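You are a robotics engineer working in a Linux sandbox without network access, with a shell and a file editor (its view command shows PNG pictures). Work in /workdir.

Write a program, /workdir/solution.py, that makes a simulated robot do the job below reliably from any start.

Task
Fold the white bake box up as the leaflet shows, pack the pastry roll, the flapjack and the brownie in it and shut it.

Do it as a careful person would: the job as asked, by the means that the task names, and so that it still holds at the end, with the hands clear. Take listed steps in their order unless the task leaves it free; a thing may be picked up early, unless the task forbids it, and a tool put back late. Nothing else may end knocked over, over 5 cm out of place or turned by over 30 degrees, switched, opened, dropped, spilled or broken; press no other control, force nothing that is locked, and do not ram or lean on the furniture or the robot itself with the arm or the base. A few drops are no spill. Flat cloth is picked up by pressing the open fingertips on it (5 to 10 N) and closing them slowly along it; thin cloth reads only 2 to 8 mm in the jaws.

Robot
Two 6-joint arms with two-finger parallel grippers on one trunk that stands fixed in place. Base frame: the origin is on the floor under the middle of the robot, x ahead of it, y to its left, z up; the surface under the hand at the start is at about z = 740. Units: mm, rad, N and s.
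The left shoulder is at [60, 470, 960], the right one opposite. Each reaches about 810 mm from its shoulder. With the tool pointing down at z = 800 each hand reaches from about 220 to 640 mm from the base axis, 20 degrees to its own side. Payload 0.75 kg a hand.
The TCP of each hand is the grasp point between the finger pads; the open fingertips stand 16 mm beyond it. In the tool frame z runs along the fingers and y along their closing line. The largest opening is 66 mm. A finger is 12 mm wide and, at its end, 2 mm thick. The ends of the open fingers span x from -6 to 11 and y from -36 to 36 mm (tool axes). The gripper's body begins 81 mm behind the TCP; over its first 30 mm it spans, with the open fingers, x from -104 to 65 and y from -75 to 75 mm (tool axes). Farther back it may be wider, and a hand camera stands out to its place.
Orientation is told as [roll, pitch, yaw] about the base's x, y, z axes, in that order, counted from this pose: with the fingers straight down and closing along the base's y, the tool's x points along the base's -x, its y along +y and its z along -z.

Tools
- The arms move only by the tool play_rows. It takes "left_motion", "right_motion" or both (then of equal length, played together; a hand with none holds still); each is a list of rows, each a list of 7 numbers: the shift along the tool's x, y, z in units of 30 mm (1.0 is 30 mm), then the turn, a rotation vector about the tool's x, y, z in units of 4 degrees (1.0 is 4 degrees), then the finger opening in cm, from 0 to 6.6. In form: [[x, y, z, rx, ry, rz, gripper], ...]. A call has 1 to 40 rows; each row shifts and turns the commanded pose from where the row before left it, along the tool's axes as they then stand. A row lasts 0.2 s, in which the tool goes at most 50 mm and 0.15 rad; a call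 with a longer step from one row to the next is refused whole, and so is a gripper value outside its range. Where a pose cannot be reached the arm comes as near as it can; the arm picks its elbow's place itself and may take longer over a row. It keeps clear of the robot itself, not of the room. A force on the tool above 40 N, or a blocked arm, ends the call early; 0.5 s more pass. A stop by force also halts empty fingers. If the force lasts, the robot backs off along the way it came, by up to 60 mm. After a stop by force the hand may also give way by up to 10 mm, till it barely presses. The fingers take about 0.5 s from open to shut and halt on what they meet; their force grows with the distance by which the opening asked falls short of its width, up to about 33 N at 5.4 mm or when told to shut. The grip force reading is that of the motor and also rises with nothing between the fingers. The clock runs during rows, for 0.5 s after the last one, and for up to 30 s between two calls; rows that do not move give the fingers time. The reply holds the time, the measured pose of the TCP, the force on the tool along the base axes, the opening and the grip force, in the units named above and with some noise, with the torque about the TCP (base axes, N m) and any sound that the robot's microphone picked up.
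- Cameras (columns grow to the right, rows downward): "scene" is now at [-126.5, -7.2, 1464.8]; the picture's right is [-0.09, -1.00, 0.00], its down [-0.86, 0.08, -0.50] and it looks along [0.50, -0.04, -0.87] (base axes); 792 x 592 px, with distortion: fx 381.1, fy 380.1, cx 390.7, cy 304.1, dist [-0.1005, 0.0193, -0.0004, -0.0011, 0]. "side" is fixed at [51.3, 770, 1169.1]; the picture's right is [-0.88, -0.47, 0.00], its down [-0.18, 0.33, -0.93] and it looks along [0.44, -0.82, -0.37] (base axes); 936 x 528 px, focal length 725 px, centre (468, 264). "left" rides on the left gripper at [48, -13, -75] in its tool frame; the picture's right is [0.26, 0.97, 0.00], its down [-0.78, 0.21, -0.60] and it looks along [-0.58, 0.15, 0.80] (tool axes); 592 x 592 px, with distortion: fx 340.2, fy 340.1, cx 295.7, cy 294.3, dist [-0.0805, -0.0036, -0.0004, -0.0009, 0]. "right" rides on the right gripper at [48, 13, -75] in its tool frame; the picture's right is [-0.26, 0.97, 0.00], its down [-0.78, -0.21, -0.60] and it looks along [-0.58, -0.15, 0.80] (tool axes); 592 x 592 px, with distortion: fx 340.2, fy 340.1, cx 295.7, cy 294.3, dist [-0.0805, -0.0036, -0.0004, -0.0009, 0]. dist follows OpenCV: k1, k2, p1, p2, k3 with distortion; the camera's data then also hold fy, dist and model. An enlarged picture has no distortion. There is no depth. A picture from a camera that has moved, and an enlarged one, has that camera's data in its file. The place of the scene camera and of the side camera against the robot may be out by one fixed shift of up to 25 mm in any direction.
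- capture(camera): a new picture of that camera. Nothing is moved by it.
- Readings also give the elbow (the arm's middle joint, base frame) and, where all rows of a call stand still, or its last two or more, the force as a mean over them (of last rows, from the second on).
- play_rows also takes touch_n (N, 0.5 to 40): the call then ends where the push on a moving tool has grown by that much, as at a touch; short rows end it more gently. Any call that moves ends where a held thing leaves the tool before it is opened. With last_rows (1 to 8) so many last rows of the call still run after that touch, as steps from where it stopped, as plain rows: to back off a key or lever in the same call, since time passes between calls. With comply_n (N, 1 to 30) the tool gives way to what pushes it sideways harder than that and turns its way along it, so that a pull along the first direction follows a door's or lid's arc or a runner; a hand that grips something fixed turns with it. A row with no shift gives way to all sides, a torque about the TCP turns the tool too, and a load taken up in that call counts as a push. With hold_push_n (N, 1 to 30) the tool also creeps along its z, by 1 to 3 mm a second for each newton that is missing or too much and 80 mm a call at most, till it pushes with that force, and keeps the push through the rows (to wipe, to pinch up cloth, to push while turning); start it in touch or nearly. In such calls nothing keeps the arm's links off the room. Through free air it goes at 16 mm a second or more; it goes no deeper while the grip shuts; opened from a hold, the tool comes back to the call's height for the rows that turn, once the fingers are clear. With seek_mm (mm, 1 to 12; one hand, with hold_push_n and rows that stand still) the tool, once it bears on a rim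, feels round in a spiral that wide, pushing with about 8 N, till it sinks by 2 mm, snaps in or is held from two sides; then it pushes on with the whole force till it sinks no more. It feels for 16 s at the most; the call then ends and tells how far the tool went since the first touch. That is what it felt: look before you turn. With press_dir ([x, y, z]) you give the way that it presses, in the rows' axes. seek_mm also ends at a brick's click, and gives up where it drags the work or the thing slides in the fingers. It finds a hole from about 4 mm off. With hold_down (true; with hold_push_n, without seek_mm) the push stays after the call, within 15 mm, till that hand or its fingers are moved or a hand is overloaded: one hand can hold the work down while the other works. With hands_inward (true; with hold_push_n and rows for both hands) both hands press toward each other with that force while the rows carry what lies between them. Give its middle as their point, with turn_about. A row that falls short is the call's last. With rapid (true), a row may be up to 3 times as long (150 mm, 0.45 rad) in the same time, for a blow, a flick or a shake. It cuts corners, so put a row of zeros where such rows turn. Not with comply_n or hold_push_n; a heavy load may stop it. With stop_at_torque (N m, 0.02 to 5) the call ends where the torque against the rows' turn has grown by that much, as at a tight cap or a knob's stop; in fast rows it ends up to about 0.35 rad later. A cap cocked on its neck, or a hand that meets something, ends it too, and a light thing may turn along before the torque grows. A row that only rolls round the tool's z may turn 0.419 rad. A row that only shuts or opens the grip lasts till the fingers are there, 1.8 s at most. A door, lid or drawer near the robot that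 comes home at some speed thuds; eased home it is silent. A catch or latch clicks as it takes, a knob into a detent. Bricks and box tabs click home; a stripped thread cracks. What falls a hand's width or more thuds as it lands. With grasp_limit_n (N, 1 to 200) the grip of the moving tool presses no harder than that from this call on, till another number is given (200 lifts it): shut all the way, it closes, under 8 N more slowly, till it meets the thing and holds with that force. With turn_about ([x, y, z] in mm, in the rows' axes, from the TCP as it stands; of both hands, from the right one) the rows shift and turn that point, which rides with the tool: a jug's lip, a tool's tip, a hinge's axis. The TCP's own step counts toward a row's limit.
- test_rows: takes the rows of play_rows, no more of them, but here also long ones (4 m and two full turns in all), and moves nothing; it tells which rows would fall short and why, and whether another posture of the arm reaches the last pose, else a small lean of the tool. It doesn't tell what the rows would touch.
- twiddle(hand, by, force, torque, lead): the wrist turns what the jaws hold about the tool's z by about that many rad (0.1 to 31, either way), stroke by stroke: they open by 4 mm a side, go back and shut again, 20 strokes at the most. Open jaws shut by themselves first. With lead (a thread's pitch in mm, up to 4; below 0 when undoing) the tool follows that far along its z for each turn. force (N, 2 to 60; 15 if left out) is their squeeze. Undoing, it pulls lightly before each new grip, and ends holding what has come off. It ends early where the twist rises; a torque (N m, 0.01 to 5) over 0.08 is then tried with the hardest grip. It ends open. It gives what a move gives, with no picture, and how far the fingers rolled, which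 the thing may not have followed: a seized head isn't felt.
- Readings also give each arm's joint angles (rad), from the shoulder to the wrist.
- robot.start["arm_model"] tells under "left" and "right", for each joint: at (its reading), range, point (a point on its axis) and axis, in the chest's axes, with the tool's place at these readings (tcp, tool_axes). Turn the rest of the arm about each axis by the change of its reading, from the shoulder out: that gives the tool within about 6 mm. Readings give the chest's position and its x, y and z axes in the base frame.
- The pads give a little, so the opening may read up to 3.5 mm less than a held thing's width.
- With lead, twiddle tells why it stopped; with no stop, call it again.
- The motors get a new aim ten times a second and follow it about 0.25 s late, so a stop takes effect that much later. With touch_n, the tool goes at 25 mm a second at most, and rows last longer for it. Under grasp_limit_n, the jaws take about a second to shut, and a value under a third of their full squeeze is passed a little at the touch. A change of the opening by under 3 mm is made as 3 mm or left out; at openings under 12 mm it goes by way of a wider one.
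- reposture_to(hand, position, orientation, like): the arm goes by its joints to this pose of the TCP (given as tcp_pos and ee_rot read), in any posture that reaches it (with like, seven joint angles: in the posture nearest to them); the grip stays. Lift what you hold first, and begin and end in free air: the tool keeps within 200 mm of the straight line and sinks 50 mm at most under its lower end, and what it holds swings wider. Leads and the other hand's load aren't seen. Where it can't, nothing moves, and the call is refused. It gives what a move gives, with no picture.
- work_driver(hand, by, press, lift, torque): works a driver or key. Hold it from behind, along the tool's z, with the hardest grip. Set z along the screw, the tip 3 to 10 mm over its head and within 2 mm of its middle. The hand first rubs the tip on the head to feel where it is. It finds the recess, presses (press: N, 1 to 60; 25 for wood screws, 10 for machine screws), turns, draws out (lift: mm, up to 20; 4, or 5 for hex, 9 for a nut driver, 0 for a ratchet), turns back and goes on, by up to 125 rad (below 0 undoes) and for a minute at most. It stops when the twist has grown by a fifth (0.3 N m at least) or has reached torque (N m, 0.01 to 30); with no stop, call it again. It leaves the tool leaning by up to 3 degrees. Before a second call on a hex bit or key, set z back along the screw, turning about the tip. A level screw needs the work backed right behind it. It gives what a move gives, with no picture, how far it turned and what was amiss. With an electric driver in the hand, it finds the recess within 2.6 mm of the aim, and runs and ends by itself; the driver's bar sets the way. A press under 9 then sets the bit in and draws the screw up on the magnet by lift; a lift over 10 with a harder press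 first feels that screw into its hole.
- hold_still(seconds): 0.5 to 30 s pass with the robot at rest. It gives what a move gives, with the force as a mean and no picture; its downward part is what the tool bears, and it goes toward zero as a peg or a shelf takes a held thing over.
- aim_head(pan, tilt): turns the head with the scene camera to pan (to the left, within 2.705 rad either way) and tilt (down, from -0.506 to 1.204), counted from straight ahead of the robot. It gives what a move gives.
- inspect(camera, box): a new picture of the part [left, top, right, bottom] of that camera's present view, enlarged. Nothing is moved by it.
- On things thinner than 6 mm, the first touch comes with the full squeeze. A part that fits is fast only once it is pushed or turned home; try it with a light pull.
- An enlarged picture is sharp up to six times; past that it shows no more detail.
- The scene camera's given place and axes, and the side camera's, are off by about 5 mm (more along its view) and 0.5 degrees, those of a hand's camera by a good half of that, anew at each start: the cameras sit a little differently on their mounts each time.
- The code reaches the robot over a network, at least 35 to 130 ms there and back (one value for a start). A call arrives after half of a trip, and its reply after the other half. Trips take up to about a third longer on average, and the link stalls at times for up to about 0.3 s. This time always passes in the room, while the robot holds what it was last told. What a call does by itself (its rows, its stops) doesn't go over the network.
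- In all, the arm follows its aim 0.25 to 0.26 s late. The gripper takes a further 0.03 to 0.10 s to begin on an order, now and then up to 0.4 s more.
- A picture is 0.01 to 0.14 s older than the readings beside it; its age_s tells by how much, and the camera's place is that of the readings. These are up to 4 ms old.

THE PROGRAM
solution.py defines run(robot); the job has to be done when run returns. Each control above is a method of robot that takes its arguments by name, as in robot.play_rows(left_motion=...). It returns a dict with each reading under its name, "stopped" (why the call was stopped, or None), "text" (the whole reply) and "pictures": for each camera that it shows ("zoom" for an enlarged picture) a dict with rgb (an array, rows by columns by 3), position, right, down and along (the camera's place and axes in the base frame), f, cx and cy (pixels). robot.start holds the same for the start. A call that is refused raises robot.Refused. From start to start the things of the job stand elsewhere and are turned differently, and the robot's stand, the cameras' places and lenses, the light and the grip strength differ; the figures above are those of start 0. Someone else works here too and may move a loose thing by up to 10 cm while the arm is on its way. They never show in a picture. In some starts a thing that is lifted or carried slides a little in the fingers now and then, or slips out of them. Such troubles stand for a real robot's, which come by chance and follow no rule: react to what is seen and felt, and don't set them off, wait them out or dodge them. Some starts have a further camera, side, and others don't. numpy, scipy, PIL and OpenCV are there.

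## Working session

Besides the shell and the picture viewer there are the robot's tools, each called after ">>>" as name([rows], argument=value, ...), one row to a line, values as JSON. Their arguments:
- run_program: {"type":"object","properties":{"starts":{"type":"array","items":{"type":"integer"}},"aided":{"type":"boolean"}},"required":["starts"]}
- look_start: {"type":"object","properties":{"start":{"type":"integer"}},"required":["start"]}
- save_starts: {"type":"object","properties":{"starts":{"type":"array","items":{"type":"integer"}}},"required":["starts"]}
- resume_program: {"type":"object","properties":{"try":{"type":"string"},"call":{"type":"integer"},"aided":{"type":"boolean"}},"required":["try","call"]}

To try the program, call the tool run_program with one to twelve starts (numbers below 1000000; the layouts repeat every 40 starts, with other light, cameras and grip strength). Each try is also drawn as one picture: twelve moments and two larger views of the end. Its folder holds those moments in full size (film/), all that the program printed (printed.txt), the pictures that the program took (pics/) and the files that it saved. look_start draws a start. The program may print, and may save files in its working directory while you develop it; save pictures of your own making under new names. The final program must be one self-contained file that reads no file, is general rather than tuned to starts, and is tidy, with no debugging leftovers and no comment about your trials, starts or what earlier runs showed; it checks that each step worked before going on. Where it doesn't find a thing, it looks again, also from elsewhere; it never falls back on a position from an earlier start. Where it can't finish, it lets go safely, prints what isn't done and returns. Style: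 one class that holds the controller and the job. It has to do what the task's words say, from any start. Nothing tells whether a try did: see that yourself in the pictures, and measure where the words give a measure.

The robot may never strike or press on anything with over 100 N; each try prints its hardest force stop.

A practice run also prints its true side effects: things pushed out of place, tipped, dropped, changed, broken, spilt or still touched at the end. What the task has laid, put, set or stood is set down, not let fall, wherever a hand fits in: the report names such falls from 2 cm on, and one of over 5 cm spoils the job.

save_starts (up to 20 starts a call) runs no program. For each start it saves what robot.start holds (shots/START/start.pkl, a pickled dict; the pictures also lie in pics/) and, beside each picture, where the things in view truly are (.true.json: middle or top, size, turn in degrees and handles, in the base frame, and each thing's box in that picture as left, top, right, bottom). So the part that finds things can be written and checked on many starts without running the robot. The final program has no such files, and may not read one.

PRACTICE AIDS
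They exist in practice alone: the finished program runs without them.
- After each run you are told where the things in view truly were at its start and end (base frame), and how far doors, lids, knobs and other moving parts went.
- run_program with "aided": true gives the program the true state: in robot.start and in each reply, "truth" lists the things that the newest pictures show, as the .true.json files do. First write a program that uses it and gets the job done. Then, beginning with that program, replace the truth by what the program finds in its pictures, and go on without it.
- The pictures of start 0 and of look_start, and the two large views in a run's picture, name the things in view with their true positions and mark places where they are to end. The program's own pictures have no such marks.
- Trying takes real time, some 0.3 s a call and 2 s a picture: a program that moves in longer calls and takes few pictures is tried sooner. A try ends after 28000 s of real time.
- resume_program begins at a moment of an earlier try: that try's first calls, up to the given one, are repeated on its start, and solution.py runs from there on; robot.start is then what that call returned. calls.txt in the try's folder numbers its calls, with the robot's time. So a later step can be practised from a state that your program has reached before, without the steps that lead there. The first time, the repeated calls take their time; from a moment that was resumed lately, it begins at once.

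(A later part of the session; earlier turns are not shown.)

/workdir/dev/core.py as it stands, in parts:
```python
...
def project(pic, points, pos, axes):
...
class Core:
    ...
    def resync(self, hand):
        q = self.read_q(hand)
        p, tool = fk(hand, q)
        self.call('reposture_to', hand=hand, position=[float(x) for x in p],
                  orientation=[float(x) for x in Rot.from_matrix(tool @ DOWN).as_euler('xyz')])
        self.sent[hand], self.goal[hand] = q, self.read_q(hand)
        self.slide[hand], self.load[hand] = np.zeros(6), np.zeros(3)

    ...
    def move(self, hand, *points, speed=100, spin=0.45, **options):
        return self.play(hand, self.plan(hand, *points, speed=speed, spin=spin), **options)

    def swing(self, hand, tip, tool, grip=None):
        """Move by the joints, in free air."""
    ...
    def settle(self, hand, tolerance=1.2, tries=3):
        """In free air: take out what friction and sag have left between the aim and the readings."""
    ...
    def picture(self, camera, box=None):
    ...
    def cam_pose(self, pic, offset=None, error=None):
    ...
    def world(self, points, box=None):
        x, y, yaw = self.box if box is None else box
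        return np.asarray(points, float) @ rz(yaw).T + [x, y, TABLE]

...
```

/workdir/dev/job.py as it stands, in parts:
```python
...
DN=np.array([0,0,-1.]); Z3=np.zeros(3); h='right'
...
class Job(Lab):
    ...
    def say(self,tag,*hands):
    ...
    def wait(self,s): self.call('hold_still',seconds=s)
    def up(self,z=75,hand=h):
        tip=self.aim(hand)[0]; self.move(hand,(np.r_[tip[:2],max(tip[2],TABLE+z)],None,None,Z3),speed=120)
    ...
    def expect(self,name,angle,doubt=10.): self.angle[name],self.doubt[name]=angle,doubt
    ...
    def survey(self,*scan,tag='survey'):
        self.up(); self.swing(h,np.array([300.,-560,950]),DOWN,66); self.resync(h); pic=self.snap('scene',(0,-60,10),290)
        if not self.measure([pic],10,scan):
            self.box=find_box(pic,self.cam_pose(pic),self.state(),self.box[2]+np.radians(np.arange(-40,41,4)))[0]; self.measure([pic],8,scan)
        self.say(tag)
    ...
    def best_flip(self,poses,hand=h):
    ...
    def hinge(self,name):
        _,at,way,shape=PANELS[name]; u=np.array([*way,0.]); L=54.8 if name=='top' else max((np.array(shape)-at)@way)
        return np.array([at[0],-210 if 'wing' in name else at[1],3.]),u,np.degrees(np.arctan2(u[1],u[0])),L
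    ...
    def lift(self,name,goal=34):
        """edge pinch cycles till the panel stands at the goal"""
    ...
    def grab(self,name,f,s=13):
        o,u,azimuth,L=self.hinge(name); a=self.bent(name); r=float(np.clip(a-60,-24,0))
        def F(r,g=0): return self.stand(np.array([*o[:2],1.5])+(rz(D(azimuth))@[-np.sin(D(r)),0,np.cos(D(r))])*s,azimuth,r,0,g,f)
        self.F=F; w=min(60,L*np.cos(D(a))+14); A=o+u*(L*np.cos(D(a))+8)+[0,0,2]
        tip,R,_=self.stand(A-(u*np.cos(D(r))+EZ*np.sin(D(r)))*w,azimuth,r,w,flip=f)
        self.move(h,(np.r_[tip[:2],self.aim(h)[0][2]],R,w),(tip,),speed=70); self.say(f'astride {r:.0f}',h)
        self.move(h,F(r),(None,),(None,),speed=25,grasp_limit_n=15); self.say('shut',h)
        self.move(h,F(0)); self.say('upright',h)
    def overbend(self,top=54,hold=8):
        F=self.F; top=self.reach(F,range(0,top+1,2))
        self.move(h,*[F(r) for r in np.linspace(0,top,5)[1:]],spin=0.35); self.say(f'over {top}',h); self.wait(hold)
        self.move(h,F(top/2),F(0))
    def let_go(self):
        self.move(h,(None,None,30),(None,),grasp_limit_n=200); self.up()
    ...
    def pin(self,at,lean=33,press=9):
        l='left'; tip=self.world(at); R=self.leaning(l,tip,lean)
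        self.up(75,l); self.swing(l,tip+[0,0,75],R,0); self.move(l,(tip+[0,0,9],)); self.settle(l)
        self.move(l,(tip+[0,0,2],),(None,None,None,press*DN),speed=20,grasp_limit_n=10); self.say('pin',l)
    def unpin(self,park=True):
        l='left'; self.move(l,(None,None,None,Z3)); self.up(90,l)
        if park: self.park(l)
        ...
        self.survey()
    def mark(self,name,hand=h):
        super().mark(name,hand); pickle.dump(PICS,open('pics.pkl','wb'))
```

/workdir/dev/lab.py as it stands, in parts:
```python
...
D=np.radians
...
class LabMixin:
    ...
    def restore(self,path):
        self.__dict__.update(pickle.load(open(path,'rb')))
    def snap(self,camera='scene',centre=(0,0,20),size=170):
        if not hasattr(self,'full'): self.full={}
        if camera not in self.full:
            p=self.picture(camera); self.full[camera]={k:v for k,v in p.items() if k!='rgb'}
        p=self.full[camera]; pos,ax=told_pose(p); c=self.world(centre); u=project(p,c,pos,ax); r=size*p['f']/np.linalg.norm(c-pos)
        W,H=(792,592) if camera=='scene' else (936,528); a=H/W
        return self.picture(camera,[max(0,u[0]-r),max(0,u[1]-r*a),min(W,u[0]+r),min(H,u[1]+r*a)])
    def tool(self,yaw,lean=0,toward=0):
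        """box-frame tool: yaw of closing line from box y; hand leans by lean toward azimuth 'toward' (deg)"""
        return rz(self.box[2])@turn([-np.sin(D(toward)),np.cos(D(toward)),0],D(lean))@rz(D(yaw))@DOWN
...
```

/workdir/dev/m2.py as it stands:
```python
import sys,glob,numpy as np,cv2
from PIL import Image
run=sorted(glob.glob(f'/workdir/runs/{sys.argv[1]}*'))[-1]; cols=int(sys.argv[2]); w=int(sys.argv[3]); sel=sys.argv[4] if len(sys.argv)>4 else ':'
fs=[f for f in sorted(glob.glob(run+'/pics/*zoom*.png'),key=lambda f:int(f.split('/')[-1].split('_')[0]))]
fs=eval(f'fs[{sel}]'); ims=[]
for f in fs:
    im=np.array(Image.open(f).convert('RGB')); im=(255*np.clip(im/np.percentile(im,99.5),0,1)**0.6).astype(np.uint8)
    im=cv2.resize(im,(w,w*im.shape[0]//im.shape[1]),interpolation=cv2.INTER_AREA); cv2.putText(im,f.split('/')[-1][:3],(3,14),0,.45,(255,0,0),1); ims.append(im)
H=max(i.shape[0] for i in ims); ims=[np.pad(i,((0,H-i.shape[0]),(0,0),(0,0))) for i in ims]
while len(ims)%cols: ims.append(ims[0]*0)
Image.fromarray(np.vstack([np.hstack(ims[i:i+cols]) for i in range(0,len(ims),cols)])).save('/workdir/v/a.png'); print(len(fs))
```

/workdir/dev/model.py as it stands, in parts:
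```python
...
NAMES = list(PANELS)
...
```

>>> resume_program(try="036_start16", call=392, aided=true)

```text
start 16: the program ran to its end; ended at 1022 s after 43 calls; force stops 0; side effects: none; picture: runs/037_start16/film.png
truly, at the start (base frame, mm): white bake box middle [400.0, -53.0, 741.0], turned -178.0 degrees; pastry roll middle [580.0, 286.0, 758.0], turned -76.0 degrees; white bake box inside top [400.0, -55.0, 743.0], turned -178.0 degrees; flapjack middle [506.0, 273.0, 755.0], turned -85.0 degrees; brownie middle [429.0, 260.0, 756.0], turned -72.0 degrees; white bake box right side middle [283.0, -56.0, 741.0], turned to 0.0 degrees (shut 90.0, open 0.0); white bake box back wall middle [403.0, -153.0, 741.0], turned to -0.0 degrees (shut 90.0, open 0.0); white bake box right back ear middle [286.0, -156.0, 741.0], turned to 0.0 degrees (shut 90.0, open 0.0); white bake box front wall middle [397.0, 47.0, 741.0], turned to -0.0 degrees (shut 90.0, open 0.0); white bake box right front ear middle [280.0, 43.0, 741.0], turned to -0.0 degrees (shut 90.0, open 0.0); white bake box wall top middle [396.0, 75.0, 741.0], turned to -0.0 degrees (shut 90.0, open 0.0); white bake box left side middle [517.0, -50.0, 741.0], turned to 0.0 degrees (shut 90.0, open 0.0); white bake box inner wall middle [396.0, 104.0, 741.0], turned to -0.0 degrees (shut 90.0, open 0.0); baking sheet middle [506.0, 273.0, 744.0], turned -80.0 degrees; white bake box left back ear middle [520.0, -149.0, 741.0], turned to 0.0 degrees (shut 90.0, open 0.0); white bake box lid middle [405.0, -247.0, 741.0], turned to 0.0 degrees (shut 90.0, open 0.0)
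truly, at the end (base frame, mm): white bake box middle [379.0, -118.0, 741.0], turned 179.0 degrees; pastry roll middle [580.0, 286.0, 758.0], turned -76.0 degrees; white bake box inside top [379.0, -120.0, 743.0], turned 179.0 degrees; flapjack middle [506.0, 273.0, 755.0], turned -85.0 degrees; brownie middle [429.0, 260.0, 756.0], turned -72.0 degrees; white bake box lid flap middle [376.0, -402.0, 742.0], turned to -0.0 degrees (shut 90.0, open 0.0); orange t-shirt middle [534.0, 604.0, 775.0], its own corners (two of the hem, then the upper outer ends) [[594.0, 628.0, 741.0], [543.0, 581.0, 741.0], [428.0, 615.0, 741.0], [510.0, 643.0, 741.0]], the middle of its top edge [518.0, 625.0, 817.0], 17% lying open; lens cloth middle [487.0, -726.0, 756.0], its own corners [[459.0, -652.0, 741.0], [467.0, -733.0, 741.0], [551.0, -842.0, 741.0], [429.0, -752.0, 741.0]], 24% lying open; baking sheet middle [506.0, 273.0, 744.0], turned -80.0 degrees; white bake box right lid wing middle [270.0, -314.0, 742.0], turned to 0.2 degrees (shut 90.0, open 0.0); white bake box lid middle [377.0, -312.0, 742.0], turned to 0.0 degrees (shut 90.0, open 0.0); white bake box left lid wing middle [483.0, -316.0, 742.0], turned to 0.2 degrees (shut 90.0, open 0.0); white bake box back wall middle [378.0, -218.0, 741.0], turned to -0.0 degrees (shut 90.0, open 0.0); white bake box right back ear middle [315.0, -188.0, 768.0], turned to 89.5 degrees (shut 90.0, open 0.0); white bake box left back ear middle [442.0, -189.0, 768.0], turned to 89.9 degrees (shut 90.0, open 0.0)
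truly, parts that move: white bake box right side turns from 90 (shut) to 0 (open) degrees: 0 at the start, 0 to 91.3 on the way, 88.6 at the end; white bake box back wall turns from 90 (shut) to 0 (open) degrees: -0 at the start, -0 to 5.7 on the way, -0 at the end; white bake box right back ear turns from 90 (shut) to 0 (open) degrees: 0 at the start, 0 to 89.6 on the way, 89.5 at the end; white bake box front wall turns from 90 (shut) to 0 (open) degrees: -0 at the start, -0 to 91 on the way, 89.6 at the end; white bake box right front ear turns from 90 (shut) to 0 (open) degrees: -0 at the start, -0 to 97.6 on the way, 89.6 at the end; white bake box wall top turns from 90 (shut) to 0 (open) degrees: -0 at the start, -0 to 97.5 on the way, 78.2 at the end; white bake box left side turns from 90 (shut) to 0 (open) degrees: 0 at the start, 0 to 90.1 on the way, 88.6 at the end; white bake box inner wall turns from 90 (shut) to 0 (open) degrees: -0 at the start, -0 to 107.8 on the way, 100.9 at the end
  <393> right joints allow a turn about the tool's z of: [3.316, -2.618]
[400] anchored: box 377,-118,-1 t0 err -3,-2,0.6 LS84 LFE91 LBE90 RS83 RFE93 RBE90 | tip [  1. -99.   4.] e [1. 1. 1.] w56 g0
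  <402> left joints allow a turn about the tool's z of: [2.967, -3.142]
[408] [50. 28.  0.]: box 377,-118,-1 t0 err -3,-2,0.4 fr50 to27 | tip [-14. 119.  80.] e [ 1.  1. -1.] w0 g22
[409] [70. 37.  0.]: box 377,-118,-1 t0 err -3,-2,0.4 fr73(50) | tip [-15.  84.  90.] e [-0.  2. -0.] w0 g22
[410] [90. 47.  0.]: box 377,-118,-1 t1 err -3,-2,0.4 fr91(50) to45(28) in6(0) LFE96(91) RFE96 | tip [-14.  48.  80.] e [ 1.  3. -3.] w0 g23
[411] [91 70  0]: box 377,-118,-1 t0 err -3,-2,0.4 to61(28) in12(0) LFE98(91) RFE98(94) | tip [-13.  58.  67.] e [0. 0. 1.] w48 g1
[412] [91 90  0]: box 377,-118,-1 t0 err -3,-2,0.4 fr88(50) to84(28) in18(0) LS89(83) LFE94 RS89(84) RFE94 | tip [-15.  60.  51.] e [ 0.  2. -4.] w52 g1
[413] [90 96 16]: box 377,-118,-1 t0 err -3,-2,0.4 to97(28) in21(0) LFE91 RS91(84) RFE92 | tip [-15.  62.  39.] e [ 0.  2. -2.] w51 g0
[414] [90 97 34]: box 377,-118,-1 t0 err -3,-2,0.4 in41(0) RFE90(94) | tip [-16.  64.  27.] e [-1.  3. -3.] w44 g0
[415] [90 97 50]: box 377,-117,-1 t0 err -3,-3,0.4 in52(0) | tip [-16.  63.  18.] e [-1.  1. -4.] w34 g0
[416] [90 97 58]: box 377,-117,-1 t0 err -3,-3,0.4 in59(0) | tip [-16.  64.  15.] e [-1.  1. -3.] w27 g3
  <417> 4.55 times; it has an f, cx and cy of its own
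[418] squeezed: box 378,-118,-1 t3 err -3,-2,0.5 to78(28) in92(0) ba3(0) RS88(84) | tip [-15.  68.  23.] e [-0. -3.  6.] w16 g24
[420] waited: box 378,-118,-1 t3 err -4,-2,0.5 fr89(50) to74(28) in96(0) | tip [-15.  68.  24.] e [-0. -3.  7.] w15 g21
[421] pulled: box 378,-118,-1 t6 err -4,-2,0.5 to70(28) in106(0) ba6(0) | tip [-15.  69.  30.] e [ 0. -2.  8.] w11 g30
[422] pushed: box 378,-118,-1 t0 err -4,-2,0.5 to72(28) in108(0) ba-0 | tip [-15.  72.  16.] e [ 0.  1. -1.] w8 g29
[423] open: box 378,-118,-1 t0 err -4,-2,0.5 to76(28) in103(0) | tip [-16.  74.   8.] e [-1.  3. -9.] w24 g0
[434] survey: box 379,-118,-1 t0 err -1,-1,0.6 frnan(89) tonan(90) innan(90) LSnan(87) LFEnan(91) LBE90 RSnan(84) RFEnan(94) RBE90
saved f at call 435
```

```bash
cd /workdir; python dev/m2.py 037 2 780 :; ls runs/037_start16/ runs/037_start16/film
```

```text
3
runs/037_start16/:
calls.txt
f.pkl
film
film.png
log.pkl
pics
pics.pkl
printed.txt
solution.py

runs/037_start16/film:
00_886s.png
01_886s.png
02_934s.png
03_934s.png
04_934s.png
05_934s.png
06_984s.png
07_984s.png
08_984s.png
09_984s.png
10_1022s.png
11_1022s.png
```

View /workdir/v/a.png

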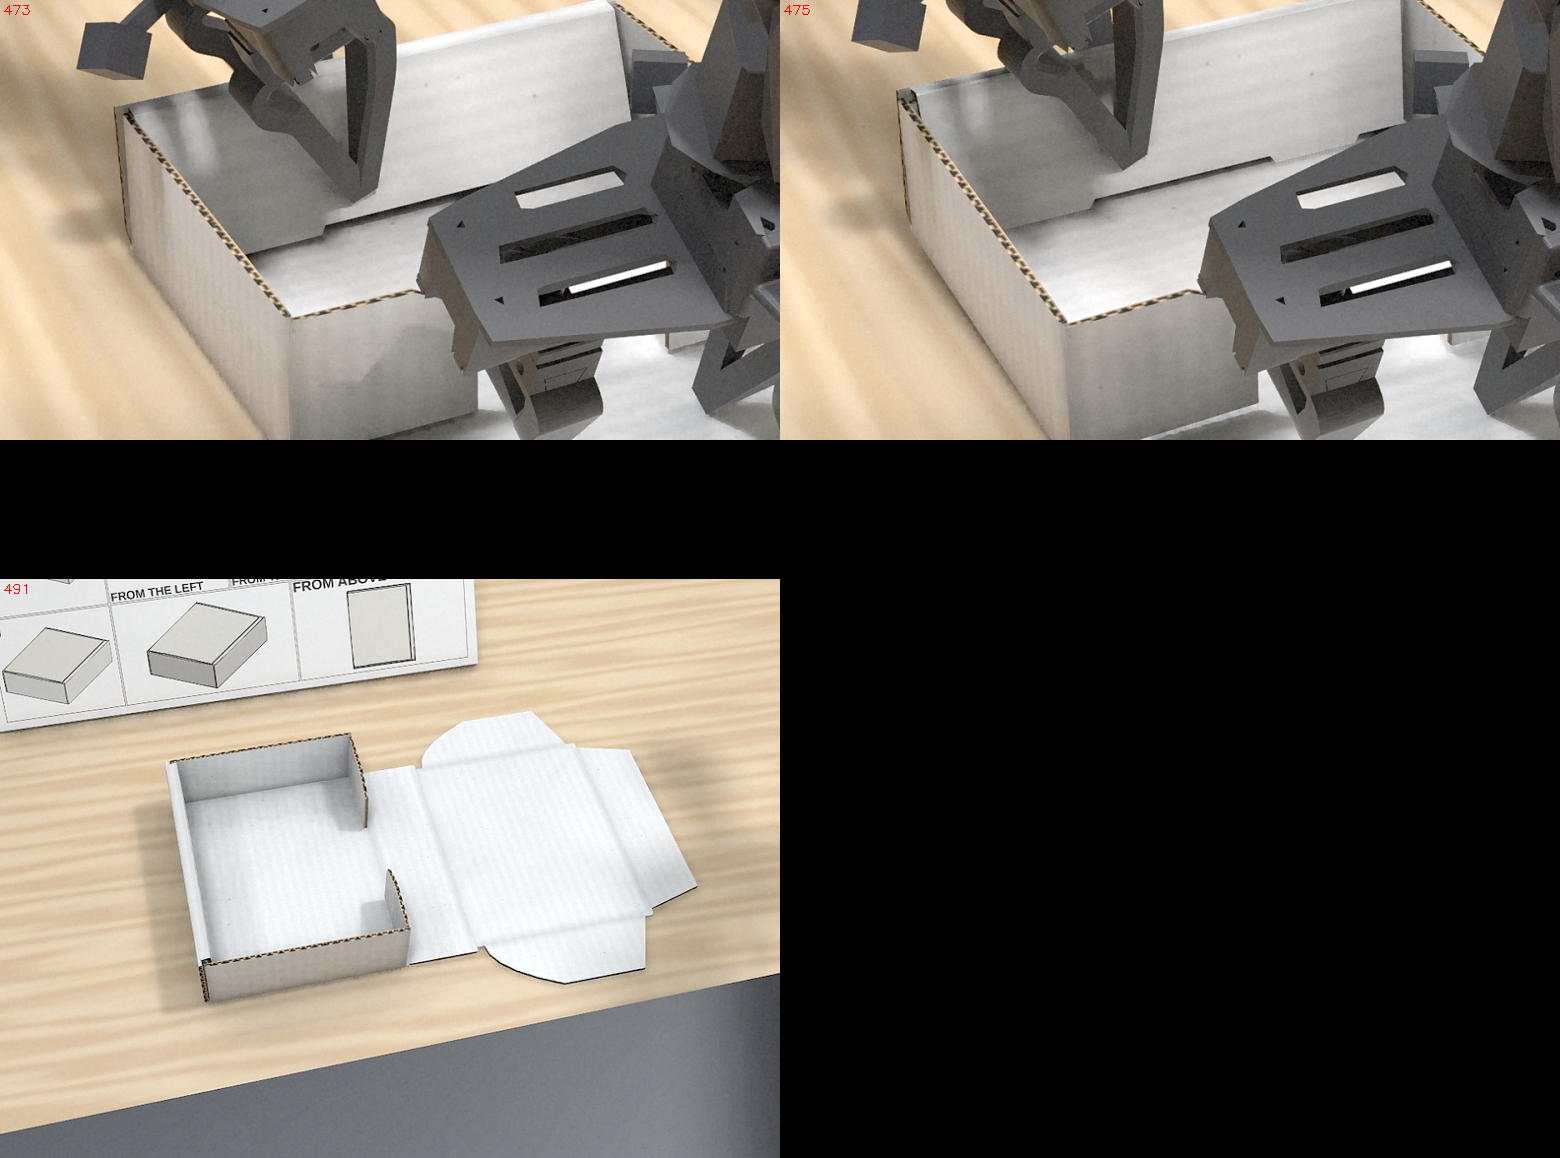

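```bash
cd /workdir; cat > solution.py <<'E'
import sys; sys.path.insert(0,'/workdir/dev')
from job import *
def run(robot):
    j=Job(robot); j.restore('/workdir/runs/037_start16/f.pkl')
    print([k for k in robot.start]); 
    def look():
        for f in (0,):
            j.up(130); j.swing(h,j.world((20,10,70)),j.tool(90,15,-90),66); p=j.picture(h); j.say('look')
            cam=j.cam_pose(p); uv=project(p,j.world((50,66,10)),*cam); print(uv); uv=np.clip(uv,90,500); j.picture(h,[uv[0]-90,uv[1]-90,uv[0]+90,uv[1]+90]); j.up(130)
    look()
    tip=j.world((0,69,55)); R=j.tool(90)
    j.swing(h,tip+[0,0,50],R,0); j.move(h,(tip+[0,0,6],)); j.settle(h)
    for F in (4,8,14,22):
        j.move(h,(tip,None,None,F*DN),(None,),speed=20); j.snap('side',(0,50,30),130) if F==22 else j.picture('scene'); j.say(f'press {F}',h); print(j.last['right_contact_force'])
    print(j.last['text'][:1500])
    j.move(h,(None,None,None,Z3)); j.up(100); look(); j.survey(); j.mark('g')
E
```

```text
(no output)
```

>>> resume_program(try="037_start16", call=435, aided=true)

```text
start 16: the program ran to its end; ended at 1083 s after 33 calls; force stops 1, the hardest at 40 N; side effects: none; picture: runs/038_start16/film.png
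truly, at the start (base frame, mm): white bake box middle [400.0, -53.0, 741.0], turned -178.0 degrees; pastry roll middle [580.0, 286.0, 758.0], turned -76.0 degrees; white bake box inside top [400.0, -55.0, 743.0], turned -178.0 degrees; flapjack middle [506.0, 273.0, 755.0], turned -85.0 degrees; brownie middle [429.0, 260.0, 756.0], turned -72.0 degrees; white bake box right side middle [283.0, -56.0, 741.0], turned to 0.0 degrees (shut 90.0, open 0.0); white bake box back wall middle [403.0, -153.0, 741.0], turned to -0.0 degrees (shut 90.0, open 0.0); white bake box right back ear middle [286.0, -156.0, 741.0], turned to 0.0 degrees (shut 90.0, open 0.0); white bake box front wall middle [397.0, 47.0, 741.0], turned to -0.0 degrees (shut 90.0, open 0.0); white bake box right front ear middle [280.0, 43.0, 741.0], turned to -0.0 degrees (shut 90.0, open 0.0); white bake box wall top middle [396.0, 75.0, 741.0], turned to -0.0 degrees (shut 90.0, open 0.0); white bake box left side middle [517.0, -50.0, 741.0], turned to 0.0 degrees (shut 90.0, open 0.0); white bake box inner wall middle [396.0, 104.0, 741.0], turned to -0.0 degrees (shut 90.0, open 0.0); baking sheet middle [506.0, 273.0, 744.0], turned -80.0 degrees; white bake box left back ear middle [520.0, -149.0, 741.0], turned to 0.0 degrees (shut 90.0, open 0.0); white bake box lid middle [405.0, -247.0, 741.0], turned to 0.0 degrees (shut 90.0, open 0.0)
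truly, at the end (base frame, mm): white bake box middle [379.0, -117.0, 742.0], turned 179.0 degrees; pastry roll middle [580.0, 286.0, 758.0], turned -76.0 degrees; white bake box inside top [379.0, -119.0, 743.0], turned 179.0 degrees; flapjack middle [506.0, 273.0, 755.0], turned -85.0 degrees; brownie middle [429.0, 260.0, 756.0], turned -72.0 degrees; white bake box lid flap middle [376.0, -402.0, 742.0], turned to 0.0 degrees (shut 90.0, open 0.0); orange t-shirt middle [534.0, 604.0, 775.0], its own corners (two of the hem, then the upper outer ends) [[594.0, 628.0, 741.0], [543.0, 581.0, 741.0], [428.0, 615.0, 741.0], [510.0, 643.0, 741.0]], the middle of its top edge [518.0, 625.0, 817.0], 17% lying open; lens cloth middle [487.0, -726.0, 756.0], its own corners [[459.0, -652.0, 741.0], [467.0, -733.0, 741.0], [551.0, -842.0, 741.0], [429.0, -752.0, 741.0]], 24% lying open; baking sheet middle [506.0, 273.0, 744.0], turned -80.0 degrees; white bake box right lid wing middle [270.0, -314.0, 742.0], turned to 0.2 degrees (shut 90.0, open 0.0); white bake box lid middle [377.0, -312.0, 741.0], turned to 0.1 degrees (shut 90.0, open 0.0); white bake box left lid wing middle [483.0, -316.0, 742.0], turned to 0.2 degrees (shut 90.0, open 0.0); white bake box back wall middle [378.0, -217.0, 742.0], turned to -0.1 degrees (shut 90.0, open 0.0); white bake box right back ear middle [315.0, -188.0, 767.0], turned to 89.5 degrees (shut 90.0, open 0.0); white bake box left back ear middle [441.0, -189.0, 767.0], turned to 89.9 degrees (shut 90.0, open 0.0)
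truly, parts that move: white bake box right side turns from 90 (shut) to 0 (open) degrees: 0 at the start, 0 to 91.3 on the way, 89.7 at the end; white bake box back wall turns from 90 (shut) to 0 (open) degrees: -0 at the start, -0.5 to 5.7 on the way, -0.1 at the end; white bake box right back ear turns from 90 (shut) to 0 (open) degrees: 0 at the start, 0 to 89.5 on the way, 89.5 at the end; white bake box front wall turns from 90 (shut) to 0 (open) degrees: -0 at the start, -0 to 91 on the way, 89.5 at the end; white bake box right front ear turns from 90 (shut) to 0 (open) degrees: -0 at the start, -0 to 97.6 on the way, 89.6 at the end; white bake box wall top turns from 90 (shut) to 0 (open) degrees: -0 at the start, -0 to 97.5 on the way, 94 at the end; white bake box left side turns from 90 (shut) to 0 (open) degrees: 0 at the start, 0 to 90.1 on the way, 89.7 at the end; white bake box inner wall turns from 90 (shut) to 0 (open) degrees: -0 at the start, -0 to 107.8 on the way, 85.1 at the end
['stopped', 'text', 'time', 'left_tcp_pos', 'left_ee_rot', 'left_contact_force', 'left_wrist_torque', 'left_opening', 'left_finger_force', 'left_joint angles', 'left_elbow', 'right_tcp_pos', 'right_ee_rot', 'right_contact_force', 'right_wrist_torque', 'right_opening', 'right_finger_force', 'right_joint angles', 'right_elbow', "right joints allow a turn about the tool's z of", 'chest position', 'chest axes', 'head pan, tilt', 'truth', 'pictures', 'arm_model']
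  <436> right joints allow a turn about the tool's z of: [3.316, -2.618]
  <439> taken
[439] look: box 379,-118,-1 t0 err -1,-1,0.5 fr90 to78(90) in101(90) LS89 LFE90 LBE90 RS89(84) RFE90(94) RBE90
[263.9 242. ]
  <440> 3.21 times; it has an f, cx and cy of its own
  <447> heard: click, click
[448] press 4: box 379,-118,-1 t0 err -1,-1,0.5 to81(90) in98(90) | tip [ 0. 66. 54.] e [ 0. -3. -1.] w0 g23
[3.3, 3.0, 13.6]
[450] press 8: box 379,-118,-1 t0 err -2,-1,0.5  | tip [ 0. 66. 54.] e [ 0. -3. -1.] w0 g23
[-0.4, -0.5, 16.4]
[452] press 14: box 379,-118,-1 t0 err -2,-1,0.5 to90 in89 | tip [ 0. 66. 53.] e [ 0. -3. -2.] w0 g22
[-1.4, -2.4, 25.7]
  <453> stops so far: 1, the hardest at 40 N
  <453> stopped in row 4 (right hand): the force on the tool passed its limit at 40 N (the readings are from after the stop); the commanded pose is now the measured one
STOPPED stopped in row 4 (right hand): the force on the tool passed its limit at 40 N (the reading
[455] press 22: box 379,-117,-1 t0 err -1,-2,0.5 to94(90) in85(90) | tip [-0. 66. 52.] e [0. 0. 0.] w0 g0
[-1.4, -1.7, 7.2]
4.55 times; it has an f, cx and cy of its own
[460] look: box 379,-117,-1 t0 err -1,-2,0.5 
[260.3 246.6]
[467] survey: box 379,-118,-1 t0 err -1,-1,0.6 frnan(89) tonan(90) innan(90) LSnan(89) LFEnan(91) LBE90 RSnan(84) RFEnan(94) RBE90
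saved g at call 468
```

```bash
cd /workdir; python - <<'E'
s=open('dev/job.py').read()
b=s.index("    def mark(self,name,hand=h):")
s=s[:b]+'''    def crease(self,name):
        self.grab(name,self.lift(name)); self.overbend(); self.let_go(); self.expect(name,80); self.survey(name)
    def flatten(self,name,hold=8):
        o,u,azimuth,L=self.hinge(name); o=np.r_[o[:2],1.5]; a0=self.angle[name]
        f=self.best_flip(lambda f:[(self.world(o),self.tool(azimuth-90+f,l,azimuth)) for l in (0,30)])
        def P(a,r,lean,off=2.8): return self.world(o+(u*np.cos(D(a))+EZ*np.sin(D(a)))*r+(u*np.sin(D(a))-EZ*np.cos(D(a)))*off),self.tool(azimuth-90+f,lean,azimuth),0
        tip,R,g=P(a0,L-7,32,10); self.up(100); self.swing(h,tip+[0,0,50],R,g); self.move(h,(tip,),speed=70); self.settle(h)
        for a,r,lean,load in ((a0,L-7,32,0),(105,L-11,26,1),(125,L-14,18,2),(150,L-16,8,4),(176,L-16,0,8)):
            self.move(h,(*P(a,r,lean),load*DN),speed=30); self.say(f'flatten {a:.0f}',h)
        self.wait(hold); self.say('held',h); self.move(h,(*P(150,L-16,8),Z3),P(120,L-16,18),P(95,L-12,26,8),speed=40); self.up(100); self.expect(name,100); self.survey(name)
    def lid_point(self,back,lid,r,depth=0.,x=0.):
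        v=lambda a:np.array([0,-np.cos(D(a)),np.sin(D(a))])
        return np.array([x,-74,1.5])+51*v(back)+r*v(back+lid)+depth*v(back+lid+90)
    def raise_back(self):
        self.resync('left'); self.pin((-40,5,3),32,10); x=86.8+22*np.cos(D(self.angle['left wing']))
        def W(b,f): return self.world(self.lid_point(b,0,70,22,x)),self.tool(90+f,-30+b*0.6,90)
        f=self.best_flip(lambda f:[W(b,f) for b in (0,45,85)])
        tip,R=W(0,f); self.up(110); self.swing(h,tip-R[:,2]*70,R,30); self.move(h,(tip,),speed=70); self.move(h,(None,None,0),grasp_limit_n=10); self.say('wing held',h)
        for b in (10,25,45,65,86):
            self.move(h,W(b-5,f),W(b,f),speed=60); self.say(f'back {b}',h)
        self.snap('scene',(0,-60,80),220); self.wait(8); self.move(h,W(70,f),W(52,f),speed=60); self.move(h,(None,None,26),(None,),grasp_limit_n=200)
        tip,R=W(52,f); self.move(h,(tip-R[:,2]*90,)); self.up(230); self.unpin(); self.expect('back',50); self.survey('back')
    def shut(self):
        b0=self.angle['back']
        def S(b,lid,r,lean,off=3): return self.world(self.lid_point(b,lid,r,-off)),self.tool(90+f,lean,-90),50
        f=0; f=self.best_flip(lambda g:[(self.world(self.lid_point(b,l,100)),self.tool(90+g,lean,-90)) for b,l,lean in((50,0,65),(90,0,45),(90,90,10))])
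        tip,R,g=S(b0,0,118,115-b0,22); self.swing(h,tip+rz(self.box[2])@[0,-60,40],R,g); self.move(h,(tip,)); self.settle(h)
        for p in ((b0,0,118,115-b0),(70,0,112,55),(90,0,104,45),(90,12,96,40),(90,25,92,35),(90,45,92,25),(90,60,95,20),(90,70,98,15),(90,78,100,12),(90,84,100,10),(90,91,100,10)):
            self.move(h,(*S(*p),(p[1]>40)*2*DN),speed=50); self.say(f'shut {p[0]:.0f} {p[1]}',h)
            if p[1] in (45,70,91): self.snap('scene',(0,0,60),150)
        self.move(h,(None,None,None,7*DN)); self.say('pressed',h); self.wait(10); self.move(h,(None,None,None,Z3)); self.up(140); self.say('released'); self.wait(10); self.say('later')
        self.swing(h,np.array([300.,-560,950]),DOWN,66); self.snap('scene',(0,0,40),150); self.say('end')
'''+s[b:]
s=s.replace("if p[1] in (45,70,91): self.snap","if p[1] in (45,70,91): self.snap")
open('dev/job.py','w').write(s)
E
cat > solution.py <<'E'
import sys; sys.path.insert(0,'/workdir/dev')
from job import *
def run(robot):
    j=Job(robot); j.restore('/workdir/runs/038_start16/g.pkl')
    for n in NAMES[1:]:
        if j.angle[n]>60: j.expect(n,90,1.5)
    j.crease('left wing'); j.crease('right wing'); j.mark('h'); j.crease('flap'); j.mark('i'); j.flatten('flap'); j.mark('j'); j.raise_back(); j.mark('k'); j.shut(); j.mark('l')
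E
```

```text
(no output)
```

>>> resume_program(try="038_start16", call=468, aided=true)

```text
start 16: the program crashed; ended at 1729 s after 267 calls; force stops 2, the hardest at 40 N; side effects: bake box is still touched; bake box left dust is still touched; picture: runs/039_start16/film.png
truly, at the start (base frame, mm): white bake box middle [400.0, -53.0, 741.0], turned -178.0 degrees; pastry roll middle [580.0, 286.0, 758.0], turned -76.0 degrees; white bake box inside top [400.0, -55.0, 743.0], turned -178.0 degrees; flapjack middle [506.0, 273.0, 755.0], turned -85.0 degrees; brownie middle [429.0, 260.0, 756.0], turned -72.0 degrees; white bake box right side middle [283.0, -56.0, 741.0], turned to 0.0 degrees (shut 90.0, open 0.0); white bake box back wall middle [403.0, -153.0, 741.0], turned to -0.0 degrees (shut 90.0, open 0.0); white bake box right back ear middle [286.0, -156.0, 741.0], turned to 0.0 degrees (shut 90.0, open 0.0); white bake box front wall middle [397.0, 47.0, 741.0], turned to -0.0 degrees (shut 90.0, open 0.0); white bake box right front ear middle [280.0, 43.0, 741.0], turned to -0.0 degrees (shut 90.0, open 0.0); white bake box wall top middle [396.0, 75.0, 741.0], turned to -0.0 degrees (shut 90.0, open 0.0); white bake box left side middle [517.0, -50.0, 741.0], turned to 0.0 degrees (shut 90.0, open 0.0); white bake box inner wall middle [396.0, 104.0, 741.0], turned to -0.0 degrees (shut 90.0, open 0.0); baking sheet middle [506.0, 273.0, 744.0], turned -80.0 degrees; white bake box left back ear middle [520.0, -149.0, 741.0], turned to 0.0 degrees (shut 90.0, open 0.0); white bake box lid middle [405.0, -247.0, 741.0], turned to 0.0 degrees (shut 90.0, open 0.0)
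truly, at the end (base frame, mm): white bake box middle [400.0, -60.0, 741.0], turned 179.0 degrees; pastry roll middle [580.0, 286.0, 758.0], turned -76.0 degrees; white bake box inside top [400.0, -61.0, 743.0], turned 179.0 degrees; flapjack middle [506.0, 273.0, 755.0], turned -85.0 degrees; brownie middle [429.0, 260.0, 756.0], turned -72.0 degrees; white bake box left lid wing middle [485.0, -173.0, 860.0], turned to 88.5 degrees (shut 90.0, open 0.0); white bake box right side middle [308.0, -58.0, 767.0], turned to 89.6 degrees (shut 90.0, open 0.0); white bake box right front ear middle [339.0, 13.0, 767.0], turned to 89.6 degrees (shut 90.0, open 0.0); white bake box inner wall middle [401.0, 8.0, 767.0], turned to 85.5 degrees (shut 90.0, open 0.0); white bake box front wall middle [402.0, 15.0, 767.0], turned to 89.5 degrees (shut 90.0, open 0.0); white bake box wall top middle [402.0, 11.0, 792.0], turned to 93.7 degrees (shut 90.0, open 0.0); white bake box right back ear middle [335.0, -129.0, 767.0], turned to 89.0 degrees (shut 90.0, open 0.0); white bake box lid middle [397.0, -188.0, 849.0], turned to 4.2 degrees (shut 90.0, open 0.0); white bake box back wall middle [398.0, -146.0, 764.0], turned to 60.9 degrees (shut 90.0, open 0.0); white bake box lid flap middle [397.0, -198.0, 922.0], turned to 85.3 degrees (shut 90.0, open 0.0); white bake box left back ear middle [462.0, -132.0, 767.0], turned to 89.4 degrees (shut 90.0, open 0.0)
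truly, parts that move: white bake box right side turns from 90 (shut) to 0 (open) degrees: 0 at the start, 0 to 89.7 on the way, 89.6 at the end; white bake box back wall turns from 90 (shut) to 0 (open) degrees: -0 at the start, -0.5 to 60.9 on the way, 60.9 at the end; white bake box right back ear turns from 90 (shut) to 0 (open) degrees: 0 at the start, 0 to 89.5 on the way, 89 at the end; white bake box front wall turns from 90 (shut) to 0 (open) degrees: -0 at the start, -0 to 89.6 on the way, 89.5 at the end; white bake box right front ear turns from 90 (shut) to 0 (open) degrees: -0 at the start, -0 to 89.6 on the way, 89.6 at the end; white bake box wall top turns from 90 (shut) to 0 (open) degrees: -0 at the start, -0 to 94 on the way, 93.7 at the end; white bake box left side turns from 90 (shut) to 0 (open) degrees: 0 at the start, 0 to 89.7 on the way, 89.6 at the end; white bake box inner wall turns from 90 (shut) to 0 (open) degrees: -0 at the start, -0 to 100.9 on the way, 85.5 at the end
 0.] w0 g22
[707] flatten 125: box 398,-84,-1 t0 err -2,-16,0.7 fl88 | tip [  -2. -251.   25.] e [-2. -2. -2.] w0 g22
[708] flatten 150: box 399,-72,-1 t0 err -2,-28,0.7 fl91(86) | tip [  -3. -244.   13.] e [-3. -3. -4.] w0 g22
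[709] flatten 176: box 400,-59,-1 t0 err -3,-41,0.7  | tip [  -5. -242.   -0.] e [-5. -5. -6.] w0 g22
[710] held: box 400,-59,-1 t0 err -3,-42,0.9  | tip [  -5. -242.   -1.] e [-5. -5. -7.] w0 g22
  poor fit 716 60 246
[716] survey: box 400,-59,-1 t0 err -2,-1,-0.2 frnan(88) tonan(90) innan(90) fl85 LSnan(89) LFEnan(90) LBEnan(90) LW87 RSnan(91) RFEnan(90) RBEnan(89) RW85(62)
saved j at call 717
  <719> left joints allow a turn about the tool's z of: [2.967, -2.967]
[726] pin: box 400,-59,-1 t0 err -1,-1,-0.0 fr90 to94(90) | tip [-39.   4.   6.] e [ 1. -1.  1.] w0 g21
[731] wing held: box 400,-60,-1 t0 err -1,-1,0.1  | tip [  90. -195.   22.] e [ 2. -0. -1.] w2 g9
[732] back 10: box 400,-60,-1 t0 err -1,-1,0.1 ba9(0) LW90(87) | tip [  89. -191.   40.] e [ 1. -1. -4.] w2 g8
[733] back 25: box 400,-60,-1 t0 err -1,-0,0.2 ba20(0) li4(0) | tip [  89. -176.   68.] e [ 1. -2. -5.] w2 g9
[734] back 45: box 400,-60,-1 t0 err -1,-0,0.1 ba40(0) | tip [  89. -147.   99.] e [ 1. -3. -4.] w2 g9
[735] back 65: box 400,-60,-1 t0 err -2,-0,-0.1 ba61(0) | tip [  90. -106.  119.] e [ 2. -0. -2.] w3 g8
Traceback (most recent call last):
  File "solution.py", line 7, in run
    j.crease('left wing'); j.crease('right wing'); j.mark('h'); j.crease('flap'); j.mark('i'); j.flatten('flap'); j.mark('j'); j.raise_back(); j.mark('k'); j.shut(); j.mark('l')
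                                                                                                                               ~~~~~~~~~~~~^^
  File "/workdir/dev/job.py", line 229, in raise_back
    self.move(h,W(b-5,f),W(b,f),speed=60); self.say(f'back {b}',h)
    ~~~~~~~~~^^^^^^^^^^^^^^^^^^^^^^^^^^^^
  File "/workdir/dev/core.py", line 293, in move
    return self.play(hand, self.plan(hand, *points, speed=speed, spin=spin), **options)
                           ~~~~~~~~~^^^^^^^^^^^^^^^^^^^^^^^^^^^^^^^^^^^^^^^
  File "/workdir/dev/core.py", line 287, in plan
    raise RuntimeError(f'the {hand} hand cannot reach {np.round(new[0])}')
RuntimeError: the right hand cannot reach [ 485. -122.  864.]
```

```bash
cd /workdir; head -n -18 runs/039_start16/printed.txt | cut -c1-230 | head -70; python dev/m2.py 039 4 400 :
```

```text
  <469> right joints allow a turn about the tool's z of: [3.316, -2.618]
  <469> stops so far: 1, the hardest at 40 N
  <472> taken
  poor fit 472 73 159
  poor fit 472 77 156
  <477> 2.68 times; it has an f, cx and cy of its own
[477] survey: box 379,-118,-1 t0 err -1,-1,0.5 frnan(89) tonan(90) innan(90) LSnan(90) LFEnan(90) LBE90 RSnan(90) RFEnan(90) RBE90
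  poor fit 481 69 147
  poor fit 481 68 147
[486] survey: box 379,-118,-1 t0 err -1,-1,0.5 frnan(89) tonan(90) innan(90) LSnan(89) LFEnan(90) LBE90 RSnan(90) RFEnan(90) RBE90
left wing est 0 true 0 limit 20 pinch 0/56/8 12/55/6 30/54/6 rest  14/62/0
  poor fit 499 80 162
  poor fit 499 79 163
[504] survey: box 376,-118,-1 t0 err -1,-1,0.1 frnan(88) tonan(90) innan(90) LSnan(89) LFEnan(90) LBE90 LW14 RSnan(91) RFEnan(90) RBE90
  poor fit 508 71 146
  poor fit 508 72 146
[513] survey: box 376,-118,-1 t0 err -1,-1,0.1 frnan(89) tonan(90) innan(90) LSnan(89) LFEnan(90) LBE90 LW14 RSnan(91) RFEnan(90) RBE90
left wing est 14 true 14 limit 50 pinch 14/50/8 26/49/6 45/47/7 63/44/7 78/41/6 rest  40/60/0
  poor fit 530 74 143
  poor fit 530 70 147
[535] survey: box 371,-117,-3 t0 err -1,-1,0.2 frnan(89) tonan(90) innan(90) LSnan(89) LFEnan(90) LBE90 LW40(37) RSnan(91) RFEnan(90) RBE89
  poor fit 539 80 144
  poor fit 539 79 144
[544] survey: box 371,-117,-3 t0 err -1,-1,0.2 frnan(89) tonan(90) innan(90) LSnan(89) LFEnan(90) LBE90 LW40(37) RSnan(91) RFEnan(90) RBE89
[545] astride -23: box 371,-117,-3 t0 err -1,-1,0.2 LS90 LFE90 RS90 | tip [ 106. -210.   15.] e [-1. -0.  0.] w48 g0
[546] shut: box 364,-113,-5 t0 err 6,-5,2.3 LW42(37) | tip [  93. -208.   15.] e [1. 2. 1.] w10 g4
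[547] upright: box 364,-117,-3 t0 err 6,-1,0.0 in85(90) LW79(37) | tip [  89. -207.   23.] e [2. 3. 9.] w4 g16
[548] over 54: box 382,-118,-4 t0 err -12,-0,0.9 LW146(37) | tip [  78. -208.   14.] e [2. 2. 4.] w2 g14
[557] survey: box 381,-119,-3 t0 err -1,-1,0.2 frnan(88) tonan(90) innan(90) LSnan(89) LFEnan(90) LBE90 LW88 RSnan(91) RFEnan(90) RBE89
  poor fit 561 137 289
  poor fit 561 147 293
[566] survey: box 381,-119,-3 t0 err -1,-1,0.2 frnan(88) tonan(90) innan(90) LSnan(89) LFEnan(90) LBE90 LW88 RSnan(91) RFEnan(90) RBE89
  poor fit 570 128 280
  poor fit 570 143 286
[575] survey: box 381,-119,-3 t0 err -1,-1,0.2 frnan(88) tonan(90) innan(90) LSnan(89) LFEnan(90) LBE90 LW88 RSnan(91) RFEnan(90) RBE89
right wing est 0 true 0 limit 20 pinch 0/53/7 12/52/5 28/51/6 rest  13/62/0
  poor fit 590 134 284
  poor fit 590 134 285
[595] survey: box 386,-118,-2 t0 err -1,-1,0.0 frnan(88) tonan(90) innan(90) LSnan(89) LFEnan(90) LBE90 LW87 RSnan(90) RFEnan(90) RBE89 RW13
  poor fit 599 127 282
  poor fit 599 129 283
[604] survey: box 386,-118,-2 t0 err -1,-1,-0.0 frnan(88) tonan(90) innan(90) LSnan(89) LFEnan(90) LBE90 LW87 RSnan(90) RFEnan(90) RBE89 RW13
  <617> stopped in row 1 (right hand): the force on the tool passed its limit at 40 N (the readings are from after the stop); the commanded pose is now the measured one
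STOPPED stopped in row 1 (right hand): the force on the tool passed its limit at 40 N (the reading
right wing est 13 true 13 limit 50 pinch 15/50/6 27/50/7 46/47/9 65/44/8 81/41/6 rest  44/60/0
  poor fit 622 156 299
  poor fit 622 158 299
[627] survey: box 393,-114,-1 t0 err -1,-1,0.4 frnan(88) tonan(90) innan(90) LSnan(89) LFEnan(90) LBEnan(90) LW87 RSnan(91) RFEnan(90) RBE89 RW44
  poor fit 631 148 299
  poor fit 631 149 299
[636] survey: box 393,-114,-1 t0 err -1,-1,0.4 frnan(88) tonan(90) innan(90) LSnan(89) LFEnan(90) LBEnan(90) LW87 RSnan(91) RFEnan(90) RBE89 RW44
[637] astride -15: box 393,-114,-1 t0 err -1,-1,0.1 RFE90 | tip [-106. -208.   10.] e [-3.  2. -1.] w44 g0
[638] shut: box 398,-112,1 t0 err -6,-3,-1.9 RW46 | tip [ -90. -213.   13.] e [ 1. -3. -1.] w12 g12
[639] upright: box 399,-112,-1 t0 err -7,-3,-0.1 RW86(45) | tip [ -80. -210.   19.] e [7. 0. 4.] w2 g21
[640] over 54: box 392,-114,-1 t0 err -1,-1,0.2 RW142(45) | tip [ -73. -210.   12.] e [ 3. -0.  3.] w2 g14
[649] survey: box 393,-112,-1 t0 err -0,-1,-0.1 frnan(88) tonan(90) innan(90) LSnan(89) LFEnan(90) LBEnan(90) LW87 RSnan(90) RFEnan(90) RBE89 RW85(62)
saved h at call 650
flap est 0 true 0 limit 20 pinch 0/52/8 12/52/7 28/50/7 rest  13/62/0
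flap est 12 true 13 limit 50 pinch 13/52/8 26/52/5 45/49/6 66/45/8 82/41/7 rest  45/61/0
  poor fit 685 22 39
[686] astride -14: box 392,-97,-0 t0 err 1,-1,-0.1 fl45 | tip [   0. -280.    9.] e [ 0. -1. -1.] w43 g0
[687] shut: box 395,-94,-0 t0 err -2,-4,-0.2 fl68(46) | tip [   3. -265.   17.] e [3. 1. 3.] w4 g9
[688] upright: box 396,-96,-0 t0 err -4,-2,-0.0 fl88(46) | tip [   3. -262.   18.] e [3. 1. 4.] w2 g16
[689] over 54: box 397,-98,-1 t0 err -4,0,0.6 fl143(46) | tip [   3. -250.   11.] e [3. 3. 2.] w2 g15
[697] survey: box 398,-99,-1 t0 err -1,-1,0.5 frnan(88) tonan(90) innan(90) fl85 LSnan(89) LFEnan(90) LBEnan(90) LW87 RSnan(90) RFEnan(90) RBE89 RW85(62)
saved i at call 698
[705] flatten 86: box 398,-99,-1 t0 err -1,-1,0.4  | tip [   2. -270.   39.] e [ 2. -2.  2.] w0 g22
[706] flatten 105: box 398,-93,-1 t0 err -1,-7,0.4  | tip [   2. -260.   33.] e [ 2. -2.  0.] w0 g22
[707] flatten 125: box 398,-84,-1 t0 err -2,-16,0.7 fl88 | tip [  -2. -251.   25.] e [-2. -2. -2.] w0 g22
[708] flatten 150: box 399,-72,-1 t0 err -2,-28,0.7 fl91(86) | tip [  -3. -244.   13.] e [-3. -3. -4.] w0 g22
16
```

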